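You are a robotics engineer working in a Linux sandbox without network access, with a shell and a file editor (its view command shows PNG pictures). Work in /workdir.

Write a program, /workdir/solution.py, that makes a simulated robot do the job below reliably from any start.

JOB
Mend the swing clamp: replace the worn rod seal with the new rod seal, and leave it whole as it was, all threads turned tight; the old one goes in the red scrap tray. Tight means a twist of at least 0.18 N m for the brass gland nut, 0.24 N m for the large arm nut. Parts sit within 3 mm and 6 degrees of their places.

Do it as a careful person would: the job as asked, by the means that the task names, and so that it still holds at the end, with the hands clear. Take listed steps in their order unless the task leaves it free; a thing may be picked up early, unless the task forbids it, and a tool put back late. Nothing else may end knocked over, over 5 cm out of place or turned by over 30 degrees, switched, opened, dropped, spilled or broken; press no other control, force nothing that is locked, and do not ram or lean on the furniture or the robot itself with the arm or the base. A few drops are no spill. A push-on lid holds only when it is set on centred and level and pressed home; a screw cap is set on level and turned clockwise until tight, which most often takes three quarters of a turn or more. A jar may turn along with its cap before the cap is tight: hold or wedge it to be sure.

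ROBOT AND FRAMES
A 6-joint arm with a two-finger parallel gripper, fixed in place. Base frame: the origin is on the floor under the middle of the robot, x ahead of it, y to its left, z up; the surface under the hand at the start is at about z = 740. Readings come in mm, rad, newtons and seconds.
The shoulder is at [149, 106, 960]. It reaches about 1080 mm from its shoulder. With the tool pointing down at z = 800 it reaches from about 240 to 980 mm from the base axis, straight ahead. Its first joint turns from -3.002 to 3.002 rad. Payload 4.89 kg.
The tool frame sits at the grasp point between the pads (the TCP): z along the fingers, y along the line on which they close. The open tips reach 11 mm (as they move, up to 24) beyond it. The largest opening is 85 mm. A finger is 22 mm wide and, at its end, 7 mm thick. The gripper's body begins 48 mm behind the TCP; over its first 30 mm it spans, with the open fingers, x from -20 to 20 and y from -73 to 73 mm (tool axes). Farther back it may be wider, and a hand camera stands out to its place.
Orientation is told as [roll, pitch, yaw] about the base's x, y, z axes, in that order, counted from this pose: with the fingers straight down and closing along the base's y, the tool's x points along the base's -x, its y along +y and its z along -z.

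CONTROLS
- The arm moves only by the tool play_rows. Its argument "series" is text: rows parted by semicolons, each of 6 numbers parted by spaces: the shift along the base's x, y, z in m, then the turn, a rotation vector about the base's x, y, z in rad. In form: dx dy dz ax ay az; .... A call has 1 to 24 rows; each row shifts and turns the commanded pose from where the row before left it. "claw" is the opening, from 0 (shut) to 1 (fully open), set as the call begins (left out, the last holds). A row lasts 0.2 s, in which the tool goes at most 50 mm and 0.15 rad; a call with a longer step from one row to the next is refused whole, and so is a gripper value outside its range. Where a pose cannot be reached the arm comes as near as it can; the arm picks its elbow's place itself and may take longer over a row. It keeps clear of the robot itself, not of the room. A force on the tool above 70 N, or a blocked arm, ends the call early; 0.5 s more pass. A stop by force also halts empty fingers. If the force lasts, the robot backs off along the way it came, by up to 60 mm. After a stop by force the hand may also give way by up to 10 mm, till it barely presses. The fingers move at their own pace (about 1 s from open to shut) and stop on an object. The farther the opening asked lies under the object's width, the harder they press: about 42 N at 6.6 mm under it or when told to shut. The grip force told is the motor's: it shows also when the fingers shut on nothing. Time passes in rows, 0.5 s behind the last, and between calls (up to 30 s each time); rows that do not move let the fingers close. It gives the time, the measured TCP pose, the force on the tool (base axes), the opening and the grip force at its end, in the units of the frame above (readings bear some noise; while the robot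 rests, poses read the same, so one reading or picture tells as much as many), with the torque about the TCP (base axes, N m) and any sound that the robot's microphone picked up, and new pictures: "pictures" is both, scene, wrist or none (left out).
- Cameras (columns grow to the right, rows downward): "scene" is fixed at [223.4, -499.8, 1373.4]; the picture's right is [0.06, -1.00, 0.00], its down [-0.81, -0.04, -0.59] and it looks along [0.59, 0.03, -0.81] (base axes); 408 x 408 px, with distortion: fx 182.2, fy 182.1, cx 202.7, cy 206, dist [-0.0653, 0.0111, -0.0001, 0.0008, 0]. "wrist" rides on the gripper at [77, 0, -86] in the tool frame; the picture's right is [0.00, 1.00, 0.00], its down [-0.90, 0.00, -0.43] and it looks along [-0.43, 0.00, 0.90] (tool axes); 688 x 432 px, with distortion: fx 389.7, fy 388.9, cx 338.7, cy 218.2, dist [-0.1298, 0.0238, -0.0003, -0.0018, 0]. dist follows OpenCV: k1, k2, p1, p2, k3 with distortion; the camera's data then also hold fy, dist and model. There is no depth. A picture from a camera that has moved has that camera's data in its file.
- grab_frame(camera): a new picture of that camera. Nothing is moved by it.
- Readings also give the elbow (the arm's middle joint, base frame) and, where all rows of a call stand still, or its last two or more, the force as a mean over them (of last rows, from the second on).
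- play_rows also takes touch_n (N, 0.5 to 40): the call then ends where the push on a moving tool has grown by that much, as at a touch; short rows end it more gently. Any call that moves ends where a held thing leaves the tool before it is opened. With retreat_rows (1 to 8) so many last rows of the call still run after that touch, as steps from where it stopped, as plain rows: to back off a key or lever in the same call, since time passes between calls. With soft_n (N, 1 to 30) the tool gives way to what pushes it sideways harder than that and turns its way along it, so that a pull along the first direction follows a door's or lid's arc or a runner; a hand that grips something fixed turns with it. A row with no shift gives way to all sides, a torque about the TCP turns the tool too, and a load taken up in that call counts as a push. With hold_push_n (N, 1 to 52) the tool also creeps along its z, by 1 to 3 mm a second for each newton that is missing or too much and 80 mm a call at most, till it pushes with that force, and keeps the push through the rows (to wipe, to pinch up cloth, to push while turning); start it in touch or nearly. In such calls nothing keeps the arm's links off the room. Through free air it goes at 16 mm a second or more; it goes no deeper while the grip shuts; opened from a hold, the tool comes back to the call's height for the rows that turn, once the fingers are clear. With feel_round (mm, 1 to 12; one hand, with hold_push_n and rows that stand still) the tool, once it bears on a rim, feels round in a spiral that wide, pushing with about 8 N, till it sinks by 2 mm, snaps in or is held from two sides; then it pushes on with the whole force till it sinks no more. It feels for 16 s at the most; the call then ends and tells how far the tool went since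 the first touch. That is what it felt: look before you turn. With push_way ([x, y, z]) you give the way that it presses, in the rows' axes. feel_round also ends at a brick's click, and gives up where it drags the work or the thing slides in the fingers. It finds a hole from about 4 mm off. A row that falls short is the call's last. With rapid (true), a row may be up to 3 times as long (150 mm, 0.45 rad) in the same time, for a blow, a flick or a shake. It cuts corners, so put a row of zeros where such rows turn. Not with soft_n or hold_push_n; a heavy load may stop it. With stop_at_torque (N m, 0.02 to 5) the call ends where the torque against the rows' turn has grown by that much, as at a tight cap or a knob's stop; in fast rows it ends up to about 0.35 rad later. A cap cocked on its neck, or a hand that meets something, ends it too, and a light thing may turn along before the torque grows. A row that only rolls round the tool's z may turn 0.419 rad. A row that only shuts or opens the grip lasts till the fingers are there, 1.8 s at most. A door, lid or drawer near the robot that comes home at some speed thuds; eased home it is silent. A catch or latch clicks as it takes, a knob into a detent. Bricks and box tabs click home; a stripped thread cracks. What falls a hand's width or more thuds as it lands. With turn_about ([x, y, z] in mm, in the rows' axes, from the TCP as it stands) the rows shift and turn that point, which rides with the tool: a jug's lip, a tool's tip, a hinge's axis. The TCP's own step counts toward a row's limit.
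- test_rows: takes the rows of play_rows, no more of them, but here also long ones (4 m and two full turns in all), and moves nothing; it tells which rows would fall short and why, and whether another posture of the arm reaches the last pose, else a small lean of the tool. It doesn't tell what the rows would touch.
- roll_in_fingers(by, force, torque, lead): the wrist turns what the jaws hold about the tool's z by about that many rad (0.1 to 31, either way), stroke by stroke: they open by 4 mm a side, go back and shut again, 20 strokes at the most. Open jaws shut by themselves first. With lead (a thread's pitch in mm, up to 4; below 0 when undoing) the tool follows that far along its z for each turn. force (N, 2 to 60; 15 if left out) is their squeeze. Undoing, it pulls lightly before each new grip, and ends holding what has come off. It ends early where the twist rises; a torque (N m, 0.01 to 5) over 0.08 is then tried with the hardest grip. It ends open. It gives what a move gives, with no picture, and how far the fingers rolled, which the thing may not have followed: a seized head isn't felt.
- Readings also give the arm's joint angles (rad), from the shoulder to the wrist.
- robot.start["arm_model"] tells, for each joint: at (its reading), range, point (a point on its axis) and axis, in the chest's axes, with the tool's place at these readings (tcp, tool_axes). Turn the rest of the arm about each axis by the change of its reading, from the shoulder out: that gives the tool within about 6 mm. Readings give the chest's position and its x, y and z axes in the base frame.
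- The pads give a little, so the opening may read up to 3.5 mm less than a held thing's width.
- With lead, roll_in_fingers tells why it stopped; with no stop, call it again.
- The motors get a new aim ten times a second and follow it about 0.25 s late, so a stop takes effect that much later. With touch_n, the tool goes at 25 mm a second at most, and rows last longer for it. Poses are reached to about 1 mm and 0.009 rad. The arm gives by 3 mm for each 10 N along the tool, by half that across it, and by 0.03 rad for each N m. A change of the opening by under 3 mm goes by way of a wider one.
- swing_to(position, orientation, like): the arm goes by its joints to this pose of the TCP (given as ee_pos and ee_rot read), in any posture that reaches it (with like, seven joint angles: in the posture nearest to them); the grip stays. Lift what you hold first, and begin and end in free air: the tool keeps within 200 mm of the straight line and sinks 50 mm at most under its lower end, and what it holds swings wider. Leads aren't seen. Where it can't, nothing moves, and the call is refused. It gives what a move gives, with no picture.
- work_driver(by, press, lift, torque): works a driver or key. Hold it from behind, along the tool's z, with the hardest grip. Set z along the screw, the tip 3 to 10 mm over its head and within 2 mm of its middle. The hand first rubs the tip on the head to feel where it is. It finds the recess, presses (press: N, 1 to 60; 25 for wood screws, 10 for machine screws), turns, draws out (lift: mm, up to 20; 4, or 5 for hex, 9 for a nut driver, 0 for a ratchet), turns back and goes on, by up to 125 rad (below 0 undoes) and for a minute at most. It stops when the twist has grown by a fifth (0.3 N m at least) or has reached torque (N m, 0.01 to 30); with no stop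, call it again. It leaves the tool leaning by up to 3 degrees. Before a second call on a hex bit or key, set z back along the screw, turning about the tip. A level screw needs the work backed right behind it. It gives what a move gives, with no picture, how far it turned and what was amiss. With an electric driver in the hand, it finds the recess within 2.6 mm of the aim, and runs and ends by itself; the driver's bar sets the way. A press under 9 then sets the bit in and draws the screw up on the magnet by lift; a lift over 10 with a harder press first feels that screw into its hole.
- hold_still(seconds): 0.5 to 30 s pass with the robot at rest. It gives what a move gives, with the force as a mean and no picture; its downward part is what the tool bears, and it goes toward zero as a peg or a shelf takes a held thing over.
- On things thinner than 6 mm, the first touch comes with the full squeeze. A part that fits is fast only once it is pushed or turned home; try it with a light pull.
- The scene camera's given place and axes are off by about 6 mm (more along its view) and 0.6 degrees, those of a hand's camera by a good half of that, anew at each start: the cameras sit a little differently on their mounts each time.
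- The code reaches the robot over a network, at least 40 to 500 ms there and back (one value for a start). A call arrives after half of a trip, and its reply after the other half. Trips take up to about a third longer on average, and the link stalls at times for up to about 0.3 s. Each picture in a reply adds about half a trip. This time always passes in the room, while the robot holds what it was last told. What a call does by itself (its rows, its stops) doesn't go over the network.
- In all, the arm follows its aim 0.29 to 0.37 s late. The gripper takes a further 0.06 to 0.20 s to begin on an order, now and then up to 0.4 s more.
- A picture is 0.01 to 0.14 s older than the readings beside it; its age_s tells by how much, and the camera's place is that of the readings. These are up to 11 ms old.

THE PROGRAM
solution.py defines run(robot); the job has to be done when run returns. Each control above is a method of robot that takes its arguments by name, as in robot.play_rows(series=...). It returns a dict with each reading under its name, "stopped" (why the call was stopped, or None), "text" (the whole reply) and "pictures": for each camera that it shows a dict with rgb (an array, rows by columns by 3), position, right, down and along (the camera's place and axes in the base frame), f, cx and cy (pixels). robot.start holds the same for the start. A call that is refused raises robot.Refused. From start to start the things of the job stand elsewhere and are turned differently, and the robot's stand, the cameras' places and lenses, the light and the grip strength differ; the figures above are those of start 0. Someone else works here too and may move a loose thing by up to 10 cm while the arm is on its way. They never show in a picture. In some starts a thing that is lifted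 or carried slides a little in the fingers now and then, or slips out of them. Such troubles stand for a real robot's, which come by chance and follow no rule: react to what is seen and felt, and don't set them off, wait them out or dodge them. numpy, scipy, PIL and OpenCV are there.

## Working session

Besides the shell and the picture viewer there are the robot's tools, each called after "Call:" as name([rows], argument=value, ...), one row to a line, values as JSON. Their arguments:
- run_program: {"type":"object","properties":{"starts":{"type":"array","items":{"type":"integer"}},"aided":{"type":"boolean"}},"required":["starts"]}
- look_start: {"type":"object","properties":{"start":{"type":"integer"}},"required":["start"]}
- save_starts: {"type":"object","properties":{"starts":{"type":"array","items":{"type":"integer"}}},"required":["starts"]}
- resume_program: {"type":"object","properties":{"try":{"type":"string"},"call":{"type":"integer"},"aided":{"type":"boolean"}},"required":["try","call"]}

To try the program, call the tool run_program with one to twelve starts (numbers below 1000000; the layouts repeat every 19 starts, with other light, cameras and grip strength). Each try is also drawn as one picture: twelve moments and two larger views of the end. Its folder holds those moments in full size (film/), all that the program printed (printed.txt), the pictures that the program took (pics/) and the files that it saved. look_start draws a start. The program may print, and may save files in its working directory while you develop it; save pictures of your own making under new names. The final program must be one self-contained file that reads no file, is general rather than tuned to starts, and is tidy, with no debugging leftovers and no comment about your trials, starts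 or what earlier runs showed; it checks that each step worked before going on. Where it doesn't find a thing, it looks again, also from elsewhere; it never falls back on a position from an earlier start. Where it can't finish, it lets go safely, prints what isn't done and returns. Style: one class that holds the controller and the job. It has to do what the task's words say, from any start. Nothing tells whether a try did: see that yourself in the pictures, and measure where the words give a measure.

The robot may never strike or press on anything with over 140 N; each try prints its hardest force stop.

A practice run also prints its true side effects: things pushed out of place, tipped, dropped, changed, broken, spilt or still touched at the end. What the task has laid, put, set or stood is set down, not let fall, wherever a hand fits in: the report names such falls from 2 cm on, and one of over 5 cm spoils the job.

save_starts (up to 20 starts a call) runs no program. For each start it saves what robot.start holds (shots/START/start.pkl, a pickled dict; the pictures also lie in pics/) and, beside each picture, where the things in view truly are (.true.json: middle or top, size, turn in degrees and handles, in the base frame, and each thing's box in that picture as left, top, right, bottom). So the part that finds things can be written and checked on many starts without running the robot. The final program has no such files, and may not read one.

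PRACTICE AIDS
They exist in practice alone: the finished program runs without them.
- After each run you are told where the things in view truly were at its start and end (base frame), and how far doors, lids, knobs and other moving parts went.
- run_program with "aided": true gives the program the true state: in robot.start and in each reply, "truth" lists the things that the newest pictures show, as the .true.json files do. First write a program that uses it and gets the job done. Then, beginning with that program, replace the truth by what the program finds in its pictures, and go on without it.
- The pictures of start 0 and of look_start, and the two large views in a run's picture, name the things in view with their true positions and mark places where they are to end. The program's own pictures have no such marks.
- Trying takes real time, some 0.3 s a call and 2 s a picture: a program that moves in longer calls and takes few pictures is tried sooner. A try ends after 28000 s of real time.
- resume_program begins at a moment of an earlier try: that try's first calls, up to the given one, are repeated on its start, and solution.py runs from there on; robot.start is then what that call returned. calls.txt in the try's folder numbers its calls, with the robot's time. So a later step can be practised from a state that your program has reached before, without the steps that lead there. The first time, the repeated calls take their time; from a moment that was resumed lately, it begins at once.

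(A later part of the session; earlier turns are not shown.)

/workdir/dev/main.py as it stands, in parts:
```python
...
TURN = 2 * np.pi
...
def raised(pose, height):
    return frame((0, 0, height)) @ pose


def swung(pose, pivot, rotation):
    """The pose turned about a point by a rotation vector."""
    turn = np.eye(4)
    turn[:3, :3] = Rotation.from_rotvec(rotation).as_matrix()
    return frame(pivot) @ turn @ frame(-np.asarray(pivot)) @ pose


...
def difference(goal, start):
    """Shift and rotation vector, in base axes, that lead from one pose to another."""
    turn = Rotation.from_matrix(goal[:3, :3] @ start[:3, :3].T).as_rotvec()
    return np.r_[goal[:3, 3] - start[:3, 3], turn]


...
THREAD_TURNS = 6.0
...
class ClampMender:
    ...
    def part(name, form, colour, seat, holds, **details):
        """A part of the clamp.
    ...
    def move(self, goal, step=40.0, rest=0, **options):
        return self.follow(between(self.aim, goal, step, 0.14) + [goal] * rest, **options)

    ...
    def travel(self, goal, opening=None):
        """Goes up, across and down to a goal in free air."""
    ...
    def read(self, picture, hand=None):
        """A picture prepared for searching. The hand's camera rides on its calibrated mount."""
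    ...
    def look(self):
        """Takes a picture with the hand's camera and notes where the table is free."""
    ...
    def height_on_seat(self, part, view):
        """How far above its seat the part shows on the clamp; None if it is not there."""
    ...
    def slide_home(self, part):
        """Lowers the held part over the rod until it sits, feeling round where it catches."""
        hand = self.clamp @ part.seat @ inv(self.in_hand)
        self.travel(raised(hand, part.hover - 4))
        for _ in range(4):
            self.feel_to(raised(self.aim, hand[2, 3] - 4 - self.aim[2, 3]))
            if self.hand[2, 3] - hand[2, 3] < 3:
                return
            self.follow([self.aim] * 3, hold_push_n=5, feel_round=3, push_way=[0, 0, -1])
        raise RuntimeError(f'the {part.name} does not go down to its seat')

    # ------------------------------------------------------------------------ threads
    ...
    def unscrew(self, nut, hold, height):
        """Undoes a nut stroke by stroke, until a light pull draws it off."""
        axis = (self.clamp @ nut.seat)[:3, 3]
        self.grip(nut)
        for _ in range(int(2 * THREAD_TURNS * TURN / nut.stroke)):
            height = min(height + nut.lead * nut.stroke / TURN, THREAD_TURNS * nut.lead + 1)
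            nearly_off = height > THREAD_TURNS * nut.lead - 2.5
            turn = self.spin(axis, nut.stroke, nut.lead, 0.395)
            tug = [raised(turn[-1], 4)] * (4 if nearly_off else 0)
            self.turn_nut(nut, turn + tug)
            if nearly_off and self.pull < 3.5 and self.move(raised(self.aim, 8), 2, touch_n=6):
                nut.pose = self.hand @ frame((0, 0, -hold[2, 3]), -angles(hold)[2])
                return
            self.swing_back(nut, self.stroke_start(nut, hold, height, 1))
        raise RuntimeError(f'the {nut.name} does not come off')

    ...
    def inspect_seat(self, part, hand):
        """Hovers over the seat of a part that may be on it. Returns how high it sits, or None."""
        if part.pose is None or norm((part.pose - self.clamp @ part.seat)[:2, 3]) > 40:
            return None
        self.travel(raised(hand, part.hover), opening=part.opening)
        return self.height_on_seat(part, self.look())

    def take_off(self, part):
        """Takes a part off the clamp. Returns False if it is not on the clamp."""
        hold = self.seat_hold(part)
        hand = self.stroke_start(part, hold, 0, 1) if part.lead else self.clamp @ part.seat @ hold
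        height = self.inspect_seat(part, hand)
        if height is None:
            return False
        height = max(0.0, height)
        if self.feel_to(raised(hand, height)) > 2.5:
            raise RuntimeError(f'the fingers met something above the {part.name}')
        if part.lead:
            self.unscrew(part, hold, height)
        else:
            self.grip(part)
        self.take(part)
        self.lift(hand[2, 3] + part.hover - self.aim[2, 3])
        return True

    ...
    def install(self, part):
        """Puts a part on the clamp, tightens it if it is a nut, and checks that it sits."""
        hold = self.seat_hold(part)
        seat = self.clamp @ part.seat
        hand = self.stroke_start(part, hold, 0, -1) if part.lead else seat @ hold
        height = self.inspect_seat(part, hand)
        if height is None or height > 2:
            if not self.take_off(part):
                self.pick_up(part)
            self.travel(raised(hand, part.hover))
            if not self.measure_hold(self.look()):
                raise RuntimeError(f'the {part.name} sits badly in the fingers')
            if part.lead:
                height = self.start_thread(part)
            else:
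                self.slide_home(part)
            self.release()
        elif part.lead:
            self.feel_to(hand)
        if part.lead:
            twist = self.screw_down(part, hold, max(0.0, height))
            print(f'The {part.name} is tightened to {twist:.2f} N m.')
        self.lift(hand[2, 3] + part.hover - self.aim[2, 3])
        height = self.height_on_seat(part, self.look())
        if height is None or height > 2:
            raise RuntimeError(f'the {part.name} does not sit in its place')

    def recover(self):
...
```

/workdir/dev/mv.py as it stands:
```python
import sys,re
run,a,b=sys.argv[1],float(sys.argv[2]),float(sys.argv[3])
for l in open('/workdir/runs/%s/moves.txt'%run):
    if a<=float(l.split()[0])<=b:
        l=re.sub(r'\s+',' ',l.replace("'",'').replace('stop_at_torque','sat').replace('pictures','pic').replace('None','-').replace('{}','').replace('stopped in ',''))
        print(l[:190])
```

```bash
cd /workdir/dev; python3 - <<'EOF'
s=open('main.py').read()
def rep(a,b):
    global s
    assert s.count(a)==1,a
    s=s.replace(a,b)
rep('''        hand = self.clamp @ part.seat @ inv(self.in_hand)
        self.travel(raised(hand, part.hover - 4))
''','''        seat = self.clamp @ part.seat
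        hand = seat @ inv(self.in_hand)
        self.travel(raised(hand, part.hover - 4))
''')
rep('''            if self.hand[2, 3] - hand[2, 3] < 3:
                return
''','''            if self.hand[2, 3] - hand[2, 3] < 3:
                askew = difference(hand, self.hand)[5]
                self.move(swung(self.aim, seat[:3, 3], (0, 0, askew)), rest=2)
                return
''')
rep('''            height = min(height + nut.lead * nut.stroke / TURN, THREAD_TURNS * nut.lead + 1)
''','''            height = min(height + nut.lead * nut.stroke / TURN, THREAD_TURNS * nut.lead - 1)
''')
rep('''        height = self.inspect_seat(part, hand)
        if height is None or height > 2:
            if not self.take_off(part):
''','''        height = self.inspect_seat(part, hand)
        if height is None or not self.sits(part):
            if not self.take_off(part):
''')
rep('''        height = self.height_on_seat(part, self.look())
        if height is None or height > 2:
            raise RuntimeError(f'the {part.name} does not sit in its place')
''','''        if self.height_on_seat(part, self.look()) is None or not self.sits(part):
            raise RuntimeError(f'the {part.name} does not sit in its place')
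''')
rep('''    def take_off(self, part):
''','''    def sits(self, part):
        """Whether a part that has just been seen on the clamp is down on its seat, and square."""
        error = difference(part.pose, self.clamp @ part.seat)
        return error[2] < 2.5 and abs(error[5]) < 0.08

    def take_off(self, part):
''')
open('main.py','w').write(s)
EOF
grep -v share ../runs/027_start8/log.txt | grep -vE "  fit " | cut -c1-200
```

```text
     0 STEP find_clamp  calls 0
    42 STEP find_loose_things  calls 18
    63 STEP remove large arm nut calls 25
   158   slid large arm nut True [-0.15 -0.03 -0.61 -0.    0.08 -0.  ]
   162   slid large arm nut True [ 0.17  0.16 -0.45  0.    0.21  0.  ]
   174 STEP remove clamp arm calls 56
   194   slid clamp arm True [-0.21  0.25  0.03 -0.    0.04 -0.  ]
   206 STEP remove brass gland nut calls 71
   383   slid brass gland nut True [-1.22  0.   -2.74  0.    0.24 -0.  ]
   396 STEP remove brass gland nut calls 139
   564   slid brass gland nut True [-1.55  0.01 -8.42 -0.    2.22  0.  ]
   572 PRINT Setback: the brass gland nut slipped out of the fingers.
   572 RECOVER
   624 PRINT Setback: the brass gland nut slipped out of the fingers.
   624 RECOVER
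   676   slid brass gland nut True [ 0.27 -0.05 -0.29  0.    0.28 -0.  ]
   738   slid brass gland nut True [ 0.69  0.04 -2.94  0.   -0.82  0.  ]
   751 STEP remove gland plate calls 284
   778   slid gland plate True [-0.81  0.03 -2.2   0.    4.03  0.  ]
   791 STEP scrap worn rod seal calls 300
   844 STEP install new rod seal calls 319
   882   slid new rod seal True [-0.82  0.07  0.65 -0.    0.61 -0.  ]
   896 feel [-0.3, 1.0, -65.4] None
   905 STEP install gland plate calls 344
   936   slid gland plate True [-0.05  0.22 -0.37  0.    0.28  0.  ]
   951 feel [0.0, 0.8, -48.1] stopped in row 3: it sank and bears again, or is held from two sides; the commanded pose is now the measured one
   960 STEP install brass gland nut calls 366
   989   slid brass gland nut True [ 0.1   0.06  0.04 -0.   -0.56 -0.  ]
  1196 PRINT The brass gland nut is tightened to 0.30 N m.
  1198 STEP install brass gland nut calls 479
  1229   slid brass gland nut True [-0.07 -0.11 -1.42  0.   -0.13  0.  ]
  1451 PRINT The brass gland nut is tightened to 0.28 N m.
  1454 STEP install clamp arm calls 604
  1487   slid clamp arm True [ 0.53  0.09 -0.51  0.    0.29  0.  ]
  1497 STEP install large arm nut calls 626
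  1526   slid large arm nut True [ 0.47  0.01 -0.44  0.   -0.56  0.  ]
  1657 PRINT The large arm nut is tightened to 0.40 N m.
  1660 STEP scrap worn rod seal calls 694
  1667 PRINT The clamp is mended.
  1667 RECOVER
```

```bash
cd /workdir; cat dev/main.py dev/wrap.py > solution.py; python3 -c "import solution"; awk 'length>100' dev/main.py
```

```text
        """For each hand pose, the gap to the nearest thing, and how much of it overhangs clutter."""
```

Call:
run_program(starts=[12,13,14,15,16,17,18,20], aided=true)

```text
start 12: the program ran to its end; ended at 1374 s after 682 calls; force stops 0; side effects: none; picture: runs/028_start12/film.png
truly, at the start (base frame, mm): new rod seal middle [656.0, -169.0, 749.0], turned 105.0 degrees; gland plate middle [840.0, -220.0, 815.0], turned -90.0 degrees; clamp arm middle [805.0, -220.0, 871.0], turned -90.0 degrees; brass gland nut middle [840.0, -174.0, 833.0], turned -90.0 degrees; large arm nut middle [840.0, -220.0, 893.0], turned -90.0 degrees; scrap top [860.0, 20.0, 744.0], turned -90.0 degrees
truly, at the end (base frame, mm): gland plate middle [840.0, -221.0, 815.0], turned -90.0 degrees; clamp arm middle [805.0, -219.0, 871.0], turned -91.0 degrees; brass gland nut middle [840.0, -174.0, 833.0], turned -170.0 degrees; brass gland nut middle [840.0, -266.0, 833.0], turned -109.0 degrees; large arm nut middle [840.0, -220.0, 893.0], turned -121.0 degrees; worn rod seal middle [862.0, 21.0, 753.0], turned 90.0 degrees; scrap top [860.0, 20.0, 744.0], turned -90.0 degrees; red scrap tray middle [860.0, 20.0, 755.0], turned -90.0 degrees; leaflet middle [1053.0, -345.0, 873.0], turned -88.0 degrees
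The brass gland nut is tightened to 0.29 N m.
The brass gland nut is tightened to 0.26 N m.
The large arm nut is tightened to 0.35 N m.
The clamp is mended.

start 13: the program ran to its end; ended at 1648 s after 700 calls; force stops 0; side effects: none; picture: runs/028_start13/film.png
truly, at the start (base frame, mm): new rod seal middle [711.0, -356.0, 749.0], turned -20.0 degrees; gland plate middle [840.0, -220.0, 815.0], turned -90.0 degrees; clamp arm middle [805.0, -220.0, 871.0], turned -90.0 degrees; brass gland nut middle [840.0, -174.0, 833.0], turned -90.0 degrees; brass gland nut middle [840.0, -266.0, 833.0], turned -90.0 degrees; large arm nut middle [840.0, -220.0, 893.0], turned -90.0 degrees; scrap top [860.0, 20.0, 744.0], turned -90.0 degrees
truly, at the end (base frame, mm): gland plate middle [840.0, -221.0, 815.0], turned -89.0 degrees; clamp arm middle [805.0, -220.0, 871.0], turned -91.0 degrees; brass gland nut middle [840.0, -174.0, 833.0], turned -176.0 degrees; brass gland nut middle [840.0, -266.0, 833.0], turned -49.0 degrees; large arm nut middle [840.0, -220.0, 893.0], turned -109.0 degrees; worn rod seal middle [857.0, 22.0, 753.0], turned 90.0 degrees; scrap top [860.0, 20.0, 744.0], turned -90.0 degrees; red scrap tray middle [860.0, 20.0, 755.0], turned -90.0 degrees; leaflet middle [1029.0, -135.0, 873.0], turned -89.0 degrees
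The brass gland nut is tightened to 0.27 N m.
The brass gland nut is tightened to 0.28 N m.
The large arm nut is tightened to 0.45 N m.
The clamp is mended.

start 14: the program ran to its end; ended at 1652 s after 705 calls; force stops 0; side effects: none; picture: runs/028_start14/film.png
truly, at the start (base frame, mm): new rod seal middle [685.0, -523.0, 749.0], turned -151.0 degrees; gland plate middle [740.0, -370.0, 815.0], turned -90.0 degrees; clamp arm middle [705.0, -370.0, 871.0], turned -90.0 degrees; scrap top [760.0, -130.0, 744.0], turned -90.0 degrees
truly, at the end (base frame, mm): gland plate middle [740.0, -370.0, 815.0], turned -90.0 degrees; clamp arm middle [705.0, -369.0, 871.0], turned -92.0 degrees; brass gland nut middle [740.0, -324.0, 833.0], turned -154.0 degrees; brass gland nut middle [740.0, -416.0, 833.0], turned -35.0 degrees; large arm nut middle [740.0, -370.0, 893.0], turned -109.0 degrees; worn rod seal middle [761.0, -132.0, 753.0], turned -90.0 degrees; scrap top [760.0, -130.0, 744.0], turned -90.0 degrees; red scrap tray middle [760.0, -130.0, 755.0], turned -90.0 degrees
The brass gland nut is tightened to 0.28 N m.
The brass gland nut is tightened to 0.29 N m.
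The large arm nut is tightened to 0.37 N m.
The clamp is mended.

start 15: the program ran to its end; ended at 1380 s after 723 calls; force stops 0; side effects: none; picture: runs/028_start15/film.png
truly, at the start (base frame, mm): new rod seal middle [671.0, -188.0, 749.0], turned 20.0 degrees; gland plate middle [740.0, -320.0, 815.0], turned -90.0 degrees; clamp arm middle [705.0, -320.0, 871.0], turned -90.0 degrees; large arm nut middle [740.0, -320.0, 893.0], turned -90.0 degrees; scrap top [760.0, -80.0, 744.0], turned -90.0 degrees
truly, at the end (base frame, mm): gland plate middle [740.0, -320.0, 815.0], turned -90.0 degrees; clamp arm middle [705.0, -319.0, 871.0], turned -91.0 degrees; brass gland nut middle [740.0, -274.0, 833.0], turned -95.0 degrees; brass gland nut middle [740.0, -366.0, 833.0], turned -91.0 degrees; large arm nut middle [740.0, -320.0, 893.0], turned -95.0 degrees; worn rod seal middle [761.0, -80.0, 753.0], turned -80.0 degrees; scrap top [760.0, -80.0, 744.0], turned -90.0 degrees; red scrap tray middle [760.0, -80.0, 755.0], turned -90.0 degrees; leaflet middle [981.0, -277.0, 873.0], turned -89.0 degrees
Setback: the brass gland nut slipped out of the fingers.
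The brass gland nut is tightened to 0.26 N m.
The brass gland nut is tightened to 0.27 N m.
Setback: the large arm nut is no longer where it was seen.
The large arm nut is tightened to 0.35 N m.
The clamp is mended.

start 16: the program ran to its end; ended at 1714 s after 866 calls; force stops 0; side effects: none; picture: runs/028_start16/film.png
truly, at the start (base frame, mm): new rod seal middle [604.0, -382.0, 749.0], turned -58.0 degrees; gland plate middle [790.0, -170.0, 815.0], turned -90.0 degrees; clamp arm middle [755.0, -170.0, 871.0], turned -90.0 degrees; brass gland nut middle [790.0, -124.0, 833.0], turned -90.0 degrees; brass gland nut middle [790.0, -216.0, 833.0], turned -90.0 degrees; large arm nut middle [790.0, -170.0, 893.0], turned -90.0 degrees; scrap top [810.0, 70.0, 744.0], turned -90.0 degrees
truly, at the end (base frame, mm): gland plate middle [790.0, -171.0, 815.0], turned -90.0 degrees; clamp arm middle [755.0, -169.0, 871.0], turned -92.0 degrees; brass gland nut middle [790.0, -124.0, 833.0], turned 175.0 degrees; brass gland nut middle [790.0, -216.0, 833.0], turned -97.0 degrees; large arm nut middle [790.0, -170.0, 893.0], turned -106.0 degrees; worn rod seal middle [811.0, 70.0, 753.0], turned 90.0 degrees; scrap top [810.0, 70.0, 744.0], turned -90.0 degrees; red scrap tray middle [810.0, 70.0, 755.0], turned -90.0 degrees
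Setback: the brass gland nut slipped out of the fingers.
The brass gland nut is tightened to 0.31 N m.
The brass gland nut is tightened to 0.29 N m.
The large arm nut is tightened to 0.42 N m.
The clamp is mended.

start 17: the program ran to its end; ended at 1404 s after 682 calls; force stops 0; side effects: none; picture: runs/028_start17/film.png
truly, at the start (base frame, mm): new rod seal middle [644.0, -137.0, 749.0], turned -81.0 degrees; gland plate middle [740.0, -270.0, 815.0], turned -90.0 degrees; clamp arm middle [705.0, -270.0, 871.0], turned -90.0 degrees; brass gland nut middle [740.0, -224.0, 833.0], turned -90.0 degrees; brass gland nut middle [740.0, -316.0, 833.0], turned -90.0 degrees; large arm nut middle [740.0, -270.0, 893.0], turned -90.0 degrees; scrap top [760.0, -30.0, 744.0], turned -90.0 degrees; red scrap tray middle [760.0, -30.0, 755.0], turned -90.0 degrees
truly, at the end (base frame, mm): gland plate middle [740.0, -270.0, 815.0], turned -90.0 degrees; clamp arm middle [705.0, -269.0, 871.0], turned -91.0 degrees; brass gland nut middle [740.0, -224.0, 833.0], turned -160.0 degrees; brass gland nut middle [740.0, -316.0, 833.0], turned -93.0 degrees; large arm nut middle [740.0, -270.0, 893.0], turned -107.0 degrees; worn rod seal middle [760.0, -28.0, 753.0], turned -90.0 degrees; scrap top [760.0, -30.0, 744.0], turned -90.0 degrees; red scrap tray middle [760.0, -30.0, 755.0], turned -90.0 degrees; leaflet middle [941.0, -211.0, 873.0], turned -89.0 degrees
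The brass gland nut is tightened to 0.29 N m.
The brass gland nut is tightened to 0.29 N m.
The large arm nut is tightened to 0.36 N m.
The clamp is mended.

start 18: the program ran to its end; ended at 1546 s after 721 calls; force stops 0; side effects: none; picture: runs/028_start18/film.png
truly, at the start (base frame, mm): new rod seal middle [797.0, -48.0, 749.0], turned 10.0 degrees; gland plate middle [840.0, -170.0, 815.0], turned -90.0 degrees; clamp arm middle [805.0, -170.0, 871.0], turned -90.0 degrees; brass gland nut middle [840.0, -124.0, 833.0], turned -90.0 degrees; brass gland nut middle [840.0, -216.0, 833.0], turned -90.0 degrees; large arm nut middle [840.0, -170.0, 893.0], turned -90.0 degrees; scrap top [860.0, 70.0, 744.0], turned -90.0 degrees; red scrap tray middle [860.0, 70.0, 755.0], turned -90.0 degrees
truly, at the end (base frame, mm): gland plate middle [840.0, -170.0, 815.0], turned -90.0 degrees; clamp arm middle [805.0, -169.0, 871.0], turned -92.0 degrees; brass gland nut middle [840.0, -124.0, 833.0], turned -114.0 degrees; brass gland nut middle [840.0, -216.0, 833.0], turned -110.0 degrees; large arm nut middle [840.0, -170.0, 893.0], turned -109.0 degrees; worn rod seal middle [865.0, 71.0, 753.0], turned 90.0 degrees; scrap top [860.0, 70.0, 744.0], turned -90.0 degrees; red scrap tray middle [860.0, 70.0, 755.0], turned -90.0 degrees
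The brass gland nut is tightened to 0.28 N m.
The brass gland nut is tightened to 0.30 N m.
The large arm nut is tightened to 0.46 N m.
The clamp is mended.

start 20: the program ran to its end; ended at 1232 s after 599 calls; force stops 0; side effects: none; picture: runs/028_start20/film.png
truly, at the start (base frame, mm): new rod seal middle [609.0, -425.0, 749.0], turned 53.0 degrees; gland plate middle [790.0, -320.0, 815.0], turned -90.0 degrees; clamp arm middle [755.0, -320.0, 871.0], turned -90.0 degrees; brass gland nut middle [790.0, -274.0, 833.0], turned -90.0 degrees; brass gland nut middle [790.0, -366.0, 833.0], turned -90.0 degrees; large arm nut middle [790.0, -320.0, 893.0], turned -90.0 degrees; scrap top [810.0, -80.0, 744.0], turned -90.0 degrees
truly, at the end (base frame, mm): gland plate middle [790.0, -320.0, 815.0], turned -90.0 degrees; clamp arm middle [672.0, -177.0, 748.0], turned -90.0 degrees; brass gland nut middle [751.0, -452.0, 751.0], turned -61.0 degrees; brass gland nut middle [644.0, -358.0, 749.0], turned -33.0 degrees; large arm nut middle [633.0, -283.0, 750.0], turned 157.0 degrees; worn rod seal middle [812.0, -78.0, 753.0], turned -90.0 degrees; scrap top [810.0, -80.0, 744.0], turned -90.0 degrees; red scrap tray middle [810.0, -80.0, 755.0], turned -90.0 degrees; leaflet middle [1028.0, -238.0, 873.0], turned -99.0 degrees
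Setback: the brass gland nut slipped out of the fingers.
Setback: the brass gland nut slipped out of the fingers.
Setback: the fingers met something above the brass gland nut.
Setback: the fingers met something above the brass gland nut.
Setback: the fingers met something above the brass gland nut.
Stopped, as 5 attempts failed. Not done: fit the brass gland nut; fit the brass gland nut; fit the clamp arm; fit the large arm nut; see that the worn rod seal is still in the tray.
```

```bash
cd /workdir/runs; for r in 028_start15 028_start16 028_start20; do echo == $r; grep -v share $r/log.txt | grep -vE "  fit " | cut -c1-160; done
```

```text
== 028_start15
     0 STEP find_clamp  calls 0
    39 STEP find_loose_things  calls 18
    61 STEP remove large arm nut calls 27
   151   slid large arm nut True [ 0.37  0.03 -0.8  -0.    0.32 -0.  ]
   156   slid large arm nut True [ 1.45 -0.03 -1.67  0.   -0.47  0.  ]
   162   slid large arm nut True [ 0.11  0.05 -0.15  0.    0.   -0.  ]
   173 STEP remove clamp arm calls 65
   191   slid clamp arm True [ 0.33  0.12 -0.29  0.    0.03 -0.  ]
   201 STEP remove brass gland nut calls 78
   353 PRINT Setback: the brass gland nut slipped out of the fingers.
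   353 RECOVER
   376   slid brass gland nut True [ 0.03 -0.02 -0.2  -0.   -0.2  -0.  ]
   387 STEP remove brass gland nut calls 154
   545   slid brass gland nut True [ 1.54 -0.01 -1.73 -0.   -0.5   0.  ]
   557 STEP remove gland plate calls 219
   584   slid gland plate True [-0.18 -0.02 -2.6  -0.    3.79 -0.  ]
   593 STEP scrap worn rod seal calls 233
   637 STEP install new rod seal calls 252
   660   slid new rod seal True [-0.01 -0.01  0.22 -0.    0.02  0.  ]
   676 feel [-0.7, 0.2, 0.1] stopped in row 3: it sank and bears again, or is held from two sides; the commanded pose is now the measured one
   685 STEP install gland plate calls 273
   713   slid gland plate True [-0.05 -0.12 -0.05  0.    0.21 -0.  ]
   726 feel [-0.6, -0.9, -47.8] stopped in row 3: it sank and bears again, or is held from two sides; the commanded pose is now the measured one
   735 STEP install brass gland nut calls 295
   760   slid brass gland nut True [ 0.67 -0.04 -0.49  0.   -0.27 -0.  ]
   946 PRINT The brass gland nut is tightened to 0.26 N m.
   948 STEP install brass gland nut calls 396
   993   slid brass gland nut True [-0.23  0.   -0.44  0.   -0.1  -0.  ]
  1172 PRINT The brass gland nut is tightened to 0.27 N m.
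  1174 STEP install clamp arm calls 503
  1197   slid clamp arm True [ 0.18 -0.17 -0.63  0.    0.12 -0.  ]
  1209 feel [-0.1, 1.1, 0.0] stopped in row 3: it sank and bears again, or is held from two sides; the commanded pose is now the measured one
  1216 STEP install large arm nut calls 524
  1225 PRINT Setback: the large arm nut is no longer where it was seen.
  1225 RECOVER
  1256   slid large arm nut True [0.22 0.05 0.14 0.   0.11 0.  ]
  1368 PRINT The large arm nut is tightened to 0.35 N m.
  1371 STEP scrap worn rod seal calls 593
  1377 PRINT The clamp is mended.
  1377 RECOVER
== 028_start16
     0 STEP find_clamp  calls 0
    45 STEP find_loose_things  calls 21
    69 STEP remove large arm nut calls 30
   166   slid large arm nut True [-0.47 -0.09 -0.9   0.    0.07 -0.  ]
   171   slid large arm nut True [ 0.09  0.05 -0.39 -0.    0.43  0.  ]
   183 STEP remove clamp arm calls 65
   203   slid clamp arm True [ 0.2   0.02 -0.46 -0.   -0.37  0.  ]
   213 STEP remove brass gland nut calls 79
   379   slid brass gland nut True [-0.09 -0.09 -2.67 -0.   -0.72  0.  ]
   390 STEP remove brass gland nut calls 144
   559   slid brass gland nut True [ 0.62 -0.06  0.38  0.    0.29 -0.  ]
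   569 STEP remove gland plate calls 209
   597   slid gland plate True [-0.42 -0.09 -0.34  0.    0.3  -0.  ]
   608 STEP scrap worn rod seal calls 223
   660 STEP install new rod seal calls 242
   693   slid new rod seal True [-0.22 -0.02  0.41  0.    0.27 -0.  ]
   709 feel [-0.8, 0.2, -66.0] stopped in row 3: it sank and bears again, or is held from two sides; the commanded pose is now the measured one
   719 STEP install gland plate calls 265
   752   slid gland plate True [-0.08 -0.07 -0.   -0.   -0.07  0.  ]
   779 feel [-0.3, 0.0, -0.4] None
   789 STEP install brass gland nut calls 288
   812 PRINT Setback: the brass gland nut slipped out of the fingers.
   812 RECOVER
   860   slid brass gland nut True [ 1.91 -0.58 -1.9  -0.   -2.91  0.  ]
   924   slid brass gland nut True [-1.8  -0.04  2.6   0.    5.11 -0.  ]
   987   slid brass gland nut True [ 0.39 -0.33  0.11 -0.    0.51  0.  ]
  1052   slid brass gland nut True [ 0.03 -0.06 -0.14 -0.   -0.04  0.  ]
  1254 PRINT The brass gland nut is tightened to 0.31 N m.
  1257 STEP install brass gland nut calls 503
  1286   slid brass gland nut True [ 0.41 -0.04  0.24 -0.   -0.3   0.  ]
  1309 feel [-2.3, -0.3, -2.3] stopped in row 3: it sank and bears again, or is held from two sides; the commanded pose is now the measured one
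  1503 PRINT The brass gland nut is tightened to 0.29 N m.
  1506 STEP install clamp arm calls 617
  1534   slid clamp arm True [ 0.46 -0.01 -0.37  0.    0.17  0.  ]
  1546 STEP install large arm nut calls 638
  1575   slid large arm nut True [-0.06 -0.14  0.26  0.   -0.23  0.  ]
  1699 PRINT The large arm nut is tightened to 0.42 N m.
  1702 STEP scrap worn rod seal calls 705
  1708 PRINT The clamp is mended.
  1708 RECOVER
== 028_start20
     0 STEP find_clamp  calls 0
    44 STEP find_loose_things  calls 18
    68 STEP remove large arm nut calls 26
   163   slid large arm nut True [ 1.95  0.01 -2.49  0.   -0.22 -0.  ]
   169   slid large arm nut True [ 0.02 -0.19 -0.17 -0.    0.21 -0.  ]
   182 STEP remove clamp arm calls 58
   201   slid clamp arm True [ 0.62  0.1   0.09 -0.   -0.53 -0.  ]
   212 STEP remove brass gland nut calls 71
   382   slid brass gland nut True [-0.85 -0.07 -3.02 -0.   -0.59  0.  ]
   394 STEP remove brass gland nut calls 135
   569   slid brass gland nut True [ 4.08  0.09 -1.96  0.   -0.31 -0.  ]
   582 STEP remove gland plate calls 200
   612   slid gland plate True [-0.38  0.04  0.31  0.    0.45 -0.  ]
   619   slid gland plate True [ 0.66 -0.02 -0.43 -0.   -0.4  -0.  ]
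   633 STEP scrap worn rod seal calls 218
   688 STEP install new rod seal calls 240
   729   slid new rod seal True [-0.1  -0.    0.36  0.    0.25 -0.  ]
   744 feel [-0.8, 1.3, -65.8] None
   755 STEP install gland plate calls 266
   789   slid gland plate True [ 0.16  0.17  0.   -0.    0.16 -0.  ]
   821 feel [-0.2, 2.3, -0.6] None
   831 STEP install brass gland nut calls 290
   855 PRINT Setback: the brass gland nut slipped out of the fingers.
   855 RECOVER
   925   slid brass gland nut True [ 1.08  0.02 -0.02 -0.   -2.98 -0.  ]
   996   slid brass gland nut True [ 0.5   0.63 -0.98  0.   -0.67 -0.  ]
  1051 PRINT Setback: the brass gland nut slipped out of the fingers.
  1051 RECOVER
  1096 PRINT Setback: the fingers met something above the brass gland nut.
  1096 RECOVER
  1154 PRINT Setback: the fingers met something above the brass gland nut.
  1154 RECOVER
  1212 PRINT Setback: the fingers met something above the brass gland nut.
  1212 PRINT Stopped, as 5 attempts failed. Not done: fit the brass gland nut; fit the brass gland nut; fit the clamp arm; fit the large arm nut; see that the w
  1212 RECOVER
```

View /workdir/runs/028_start20/film.png

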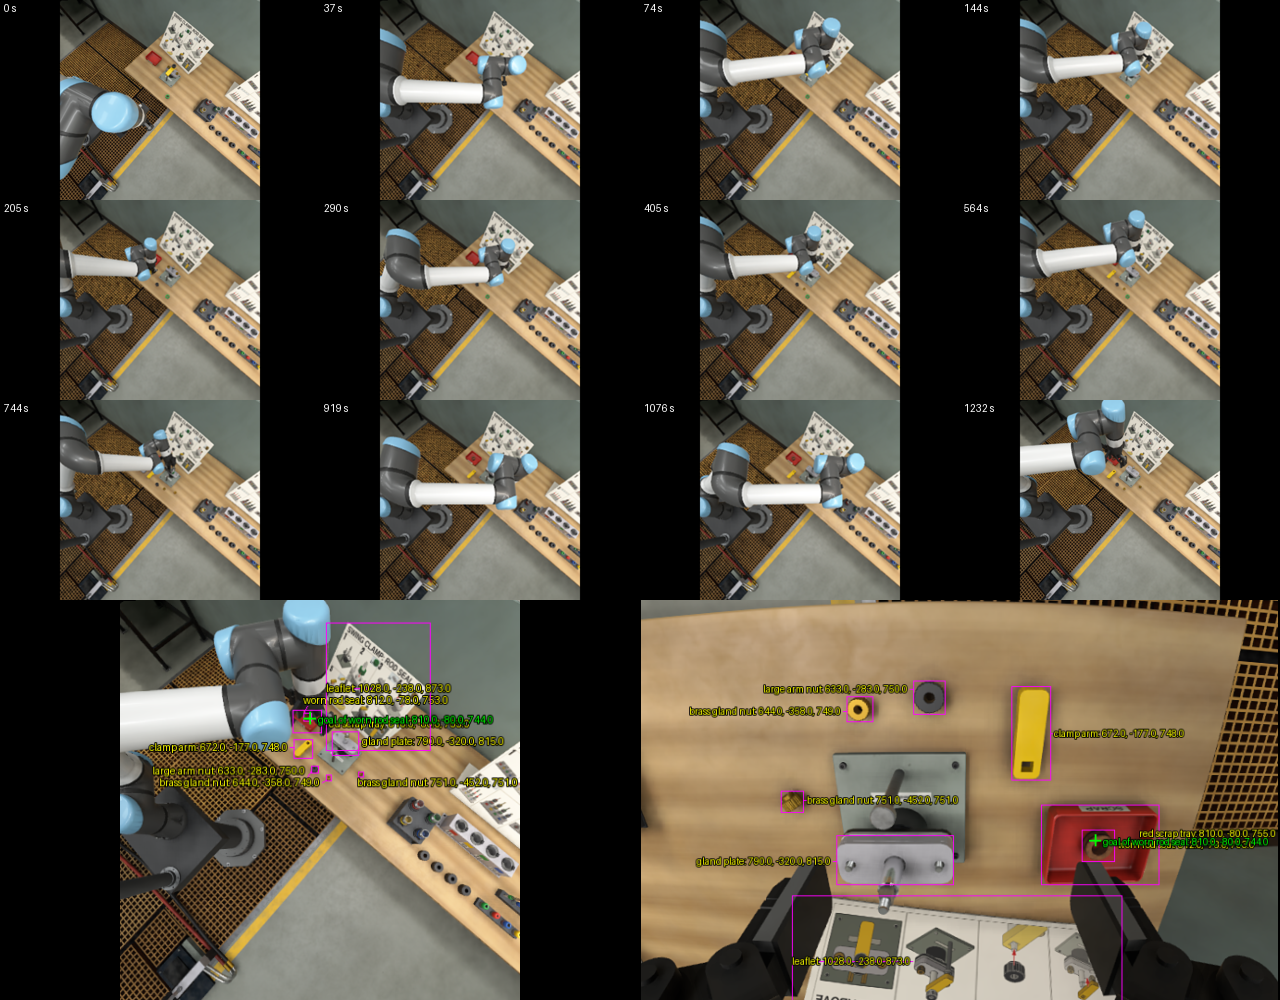

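```bash
cd /workdir; python3 dev/mv.py 028_start20 831 858 | cut -c1-220; echo; python3 dev/mv.py 028_start20 1000 1100 | cut -c1-220
```

```text
 831 1 - {pic: wrist} aim [ 790.03 -283.49 931.37] [ 0.02 -0.01 -1.58] err [-0.53 -0.91 -0.97 -4.03 -4.98 -2.27] F [0.17, 0.37, 0.08] M [0.02, -0.03, 0.01] w 61.7 g 0.0 
 836 14 85 aim [ 679.03 -452.91 941.87] [0. 0. 0.] err [ 0.37 0.21 0.73 1. -7. 0. ] F [-0.14, -0.27, 0.0] M [0.03, 0.02, -0.03] w 85.2 g 0.1 
 837 1 - {pic: wrist} aim [ 679.03 -452.91 941.87] [0. 0. 0.] err [ 0.37 0.21 0.83 1. -7. 0. ] F [-0.21, 0.04, 0.16] M [0.0, -0.02, 0.01] w 85.2 g 0.1 
 840 8 40 aim [ 679.49 -451.79 811.87] [ 0. 0. -0.] err [-2.29 -1.51 -0.17 2. -5. 0. ] F [0.16, 0.14, -0.42] M [0.02, -0.03, 0.01] w 39.8 g 0.2 
 842 3 - aim [ 679.49 -451.79 811.87] [ 0. 0. -0.] err [ 1.01 1.29 -0.27 -3. 2. 0. ] F [0.0, 0.23, -0.04] M [0.01, 0.0, -0.03] w 39.8 g 0.1 
 843 3 - aim [ 679.49 -451.79 811.87] [ 0. 0. -0.] err [ 0.01 0.49 0.03 -3. 0. 0. ] F [-0.1, 0.0, 0.12] M [-0.03, -0.02, -0.01] w 39.8 g 0.1 
 844 1 - {pic: wrist} aim [ 679.49 -451.79 811.87] [ 0. 0. -0.] err [ 0.01 0.49 0.03 -3. 2. 0. ] F [0.05, -0.06, 0.08] M [-0.04, 0.03, 0.0] w 39.8 g 0.1 
 846 3 - aim [ 679.5 -452.01 791.9 ] [ 0. 0. -0.] err [ 0.3 2.01 0.3 -3. 2. 0. ] F [0.36, 0.03, -0.45] M [0.01, -0.03, -0.02] w 39.8 g 0.2 
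 847 3 - aim [ 679.5 -452.01 791.9 ] [ 0. 0. -0.] err [ 0.1 -0.79 0.2 2. -5. 0. ] F [0.27, -0.23, 0.01] M [0.01, 0.02, 0.01] w 39.8 g 0.2 
 850 7 - {touch_n: 4.0} aim [ 679.5 -452.01 766.9 ] [ 0. 0. -0.] err [ 1. -1.59 -0.7 2. -5. 0. ] F [1.2, -1.0, 0.1] M [0.02, 0.02, 0.02] w 39.8 g 0.1 
 851 1 0 aim [ 679.5 -452.01 766.9 ] [ 0. 0. -0.] err [ 1. -1.39 -0.7 2. -5. 0. ] F [0.18, 0.43, -0.04] M [-0.01, 0.02, 0.0] w 22.0 g 44.8 
 853 3 - {touch_n: 15} aim [ 679.5 -452.01 781.9 ] [ 0. 0. -0.] err [-0.6 -1.39 0.3 2. -5. 0. ] F [0.4, -0.9, -0.1] M [0.02, -0.01, 0.01] w 22.0 g 45.1 
 855 4 - aim [ 679.5 -452.01 941.87] [ 0. 0. -0.] err [-0.4 0.81 2.33 5. -3. 0.01] F [0.2, 0.7, 0.5] M [0.04, 0.02, 0.0] w 1.5 g 1.1 
 858 3 85 aim [ 676.7 -452.03 941.87] [0. 0. 0.] err [ 1.3 -0.87 -0.07 -2. 3. 0. ] F [-0.04, -0.29, -0.1] M [-0.03, 0.02, 0.01] w 79.8 g 0.1 

 1000 8 - aim [ 729.05 -452.46 806.96] [-0. -0.55 0. ] err [ 0.75 -0.34 -0.46 1.71 -0. 1.05] F [0.05, -0.14, -0.59] M [0.02, 0.0, 0.0] w 21.9 g 45.0 
 1004 16 - {touch_n: 3.0} aim [ 729.05 -452.46 771.7 ] [-0. -0.55 0. ] err [ 1.55 -0.54 0. 1.71 -0. 1.05] F [-0.6, -1.0, -0.5] M [-0.02, 0.01, 0.03] w 21.9 g 44.7 row 15: the force on the to
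 1005 1 34 aim [ 729.05 -452.46 771.7 ] [-0. -0.55 0. ] err [ 0.75 0.26 0.2 1.71 -0. 1.05] F [0.25, -0.52, -0.01] M [0.01, 0.03, 0.03] w 34.1 g 0.2 
 1007 6 - {touch_n: 15} aim [ 729.05 -452.46 801.7 ] [-0. -0.55 0. ] err [ 1.05 -0.34 -0.7 1.71 -0. 1.05] F [0.1, -1.1, 0.4] M [-0.01, 0.01, 0.01] w 34.1 g 0.1 
 1010 4 85 aim [ 729.05 -452.46 941.87] [-0. -0.55 0. ] err [ 1.25 0.96 1.03 0. -3. -0. ] F [-0.7, 0.2, 0.3] M [-0.02, -0.01, 0.02] w 84.9 g 0.0 
 1012 6 85 aim [ 738.39 -453.27 941.87] [0. 0. 0.] err [-0.49 1.07 -0.47 -2. -0. 2. ] F [-0.47, -0.02, 0.19] M [0.03, -0.02, -0.01] w 84.9 g 0.1 
 1013 1 - {pic: wrist} aim [ 738.39 -453.27 941.87] [0. 0. 0.] err [-0.49 0.97 -0.37 -2. -0. 2. ] F [-0.05, 0.15, 0.25] M [-0.02, 0.02, 0.0] w 84.9 g 0.0 
 1017 4 85 aim [ 734.6 -452.98 941.87] [ 0. -0.25 0. ] err [-0.2 -0.12 -1.37 1.94 2. 0.49] F [0.29, 0.38, -0.16] M [0.0, 0.04, 0.0] w 84.9 g 0.1 
 1018 1 - {pic: wrist} aim [ 734.6 -452.98 941.87] [ 0. -0.25 0. ] err [-0.2 -0.12 -1.37 1.94 4. 0.49] F [0.06, -0.08, 0.05] M [-0.01, 0.0, -0.03] w 84.9 g 0.1 
 1022 12 85 aim [ 734.73 -450.89 941.87] [ 0. -0.25 -1.3 ] err [ 0.07 1.09 -0.17 -1.22 0.66 2.75] F [-0.17, -0.05, 0.18] M [0.03, -0.01, -0.01] w 84.9 g 0.2 
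 1023 1 - {pic: wrist} aim [ 734.73 -450.89 941.87] [ 0. -0.25 -1.3 ] err [ 0.07 1.09 -0.17 -1.22 0.66 2.75] F [0.18, 0.24, -0.02] M [0.0, 0.0, 0.03] w 84.9 g 0.0 
 1028 21 85 aim [ 736.58 -453.66 941.87] [ 0. -0.25 1.3 ] err [ 0.22 1.86 -0.07 1.93 -0.54 -2. ] F [-0.27, 0.26, 0.17] M [0.02, -0.01, 0.04] w 84.9 g 0.1 
 1030 3 - aim [ 736.58 -453.66 941.87] [ 0. -0.25 1.3 ] err [-0.08 -1.14 0.13 0.96 -0.27 -3. ] F [-0.06, 0.16, 0.18] M [-0.05, 0.04, -0.01] w 84.9 g 0.0 
 1031 1 - {pic: wrist} aim [ 736.58 -453.66 941.87] [ 0. -0.25 1.3 ] err [-0.08 -1.14 0.23 0.96 -0.27 -3. ] F [-0.06, 0.05, 0.2] M [-0.01, 0.01, 0.03] w 84.9 g 0.0 
 1037 12 40 aim [ 736.37 -452.22 941.87] [ 0. 0. -0.] err [-0.07 -1.28 -0.07 0. 2. 0. ] F [-0.3, 0.6, 0.4] M [0.01, 0.0, 0.0] w 40.3 g 0.0 
 1039 8 40 aim [ 736.37 -452.22 811.29] [ 0. 0. -0.] err [-0.07 -1.08 -0.89 -0. 2. 2. ] F [0.09, -0.39, -0.13] M [-0.01, -0.01, 0.0] w 40.3 g 0.0 
 1040 1 - {pic: wrist} aim [ 736.37 -452.22 811.29] [ 0. 0. -0.] err [-0.07 -1.08 -0.79 -0. 2. 2. ] F [-0.01, -0.12, -0.31] M [0.02, 0.01, 0.0] w 40.3 g 0.0 
 1042 3 - aim [ 736.02 -452.39 792.23] [ 0. 0. -0.] err [ 0.58 -1.01 -0.23 -0. 2. 2. ] F [-0.35, -0.29, 0.15] M [0.02, 0.0, 0.0] w 40.3 g 0.1 
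 1044 7 - {touch_n: 4.0} aim [ 736.02 -452.39 767.23] [ 0. 0. -0.] err [-0.12 -0.21 -0.43 -0. 2. 2. ] F [-0.6, 0.6, -0.5] M [0.01, -0.04, 0.04] w 40.3 g 0.0 
 1046 1 0 aim [ 736.02 -452.39 767.23] [ 0. 0. -0.] err [-0.12 -0.11 -0.23 2. 2. 2. ] F [0.11, -0.15, 0.19] M [0.02, 0.04, -0.01] w 22.0 g 44.5 
 1048 3 - {touch_n: 15} aim [ 736.02 -452.39 782.23] [ 0. 0. -0.] err [-0.52 -0.01 -0.73 -0. 2. 2. ] F [-0.2, -0.5, 0.4] M [-0.05, 0.03, -0.02] w 22.0 g 44.4 
 1051 4 - aim [ 733.7 -453.4 940.7] [0. 0. 0.] err [0. 0. 0. 0. 0. 0.] F [-0.3, -0.2, -0.4] M [-0.03, 0.02, 0.01] w 0.1 g 30.8 row 4: the held thing left the tool; the commande 
 1052 1 12.1 aim [ 733.7 -453.4 940.7] [0. 0. 0.] err [ 0. 0. 0. -2. -0. 0.] F [-0.05, -0.38, 0.13] M [0.02, 0.05, 0.01] w 12.3 g 0.0 
 1055 3 85 aim [ 732.48 -454.31 941.87] [0. 0. 0.] err [ 0.52 -0.69 0.43 -0. 2. 2. ] F [-0.12, -0.12, 0.1] M [0.02, -0.01, -0.01] w 84.5 g 0.1 
 1056 1 - {pic: wrist} aim [ 732.48 -454.31 941.87] [0. 0. 0.] err [ 0.52 -0.69 0.43 -0. 2. 2. ] F [0.04, -0.51, -0.07] M [-0.03, 0.0, -0.02] w 84.5 g 0.1 
 1060 4 85 aim [ 741.12 -457.17 941.87] [ 0. -0.25 0. ] err [ 0.68 -0.63 -0.07 -1.94 -0. 1.51] F [0.33, 0.04, 0.43] M [0.03, 0.0, -0.01] w 84.5 g 0.1 
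 1062 1 - {pic: wrist} aim [ 741.12 -457.17 941.87] [ 0. -0.25 0. ] err [ 0.68 -0.63 -0.07 -1.94 0. -0.49] F [0.12, -0.15, -0.01] M [-0.02, 0.0, 0.0] w 84.5 g 0.0 
 1065 12 85 aim [ 741.24 -455.08 941.87] [ 0. -0.25 -1.3 ] err [-1.34 0.28 1.03 -2.26 4.4 -1.24] F [-0.26, -0.29, 0.01] M [-0.02, 0.03, 0.02] w 84.5 g 0.0 
 1067 3 - aim [ 741.24 -455.08 941.87] [ 0. -0.25 -1.3 ] err [-0.04 0.08 0.33 2.44 -1.34 -1.51] F [0.17, 0.24, -0.11] M [0.0, -0.05, -0.01] w 84.5 g 0.1 
 1068 1 - {pic: wrist} aim [ 741.24 -455.08 941.87] [ 0. -0.25 -1.3 ] err [-0.04 0.08 0.33 2.44 -1.34 -1.51] F [-0.14, -0.07, -0.06] M [-0.01, -0.02, 0.04] w 84.5 g 0.0 
 1073 21 85 aim [ 743.09 -457.85 941.87] [ 0. -0.25 1.3 ] err [ 2.61 1.85 -0.87 0.52 1.87 2.49] F [-0.21, 0.24, -0.11] M [0.03, -0.05, 0.01] w 84.5 g 0.1 
 1075 3 - aim [ 743.09 -457.85 941.87] [ 0. -0.25 1.3 ] err [-0.59 -0.85 0.33 1.48 1.6 2.5 ] F [-0.2, -0.23, 0.11] M [0.04, 0.02, 0.04] w 84.5 g 0.0 
 1076 1 - {pic: wrist} aim [ 743.09 -457.85 941.87] [ 0. -0.25 1.3 ] err [-0.59 -0.85 0.33 1.48 1.6 2.5 ] F [-0.15, 0.02, 0.05] M [-0.01, -0.03, -0.05] w 84.5 g 0.1 
 1086 31 40 aim [ 760.97 -446.75 941.87] [-0. -0.55 -2.62] err [-0.87 0.45 0.83 -0.73 -7.33 2.52] F [-1.4, 0.4, 0.7] M [-0.04, -0.06, -0.03] w 40.0 g 0.1 
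 1089 8 40 aim [ 760.97 -446.75 815.21] [ 0. -0.55 -2.62] err [ 0.73 0.95 2.29 2.47 -0.89 0.88] F [0.27, -0.16, -0.76] M [0.03, -0.01, 0.0] w 39.3 g 0.0 
 1090 3 - aim [ 760.97 -446.75 815.21] [ 0. -0.55 -2.62] err [ 0.03 0.25 -0.71 2.47 -0.89 0.88] F [0.28, 0.14, -0.05] M [0.02, 0.0, -0.02] w 39.3 g 0.0 
 1091 1 - {pic: wrist} aim [ 760.97 -446.75 815.21] [ 0. -0.55 -2.62] err [ 0.03 0.25 -0.71 2.47 -0.89 0.88] F [-0.07, 0.25, 0.04] M [0.0, 0.01, -0.01] w 40.1 g 0.1 
 1093 3 - aim [ 762.46 -446. 795.45] [ 0. -0.55 -2.63] err [-0.56 -1.9 -1.85 2.47 -0.91 -1.97] F [0.19, -0.24, -0.2] M [0.01, 0.02, 0.0] w 39.9 g 0.0 
 1094 3 - aim [ 762.46 -446. 795.45] [ 0. -0.55 -2.63] err [ -0.36 0.8 0.35 -10.61 -0.19 -2.16] F [0.17, -0.25, 0.01] M [0.0, 0.06, 0.0] w 39.9 g 0.1 
 1096 7 - {touch_n: 4.0} aim [ 762.46 -446. 784.2 ] [-0. -0.55 -2.63] err [-0.76 0.6 0. -6.18 -1.17 -1.27] F [-1.3, -1.7, 1.5] M [0.09, -0.03, 0.04] w 39.9 g 0.1 row 6: the force on the tool
```

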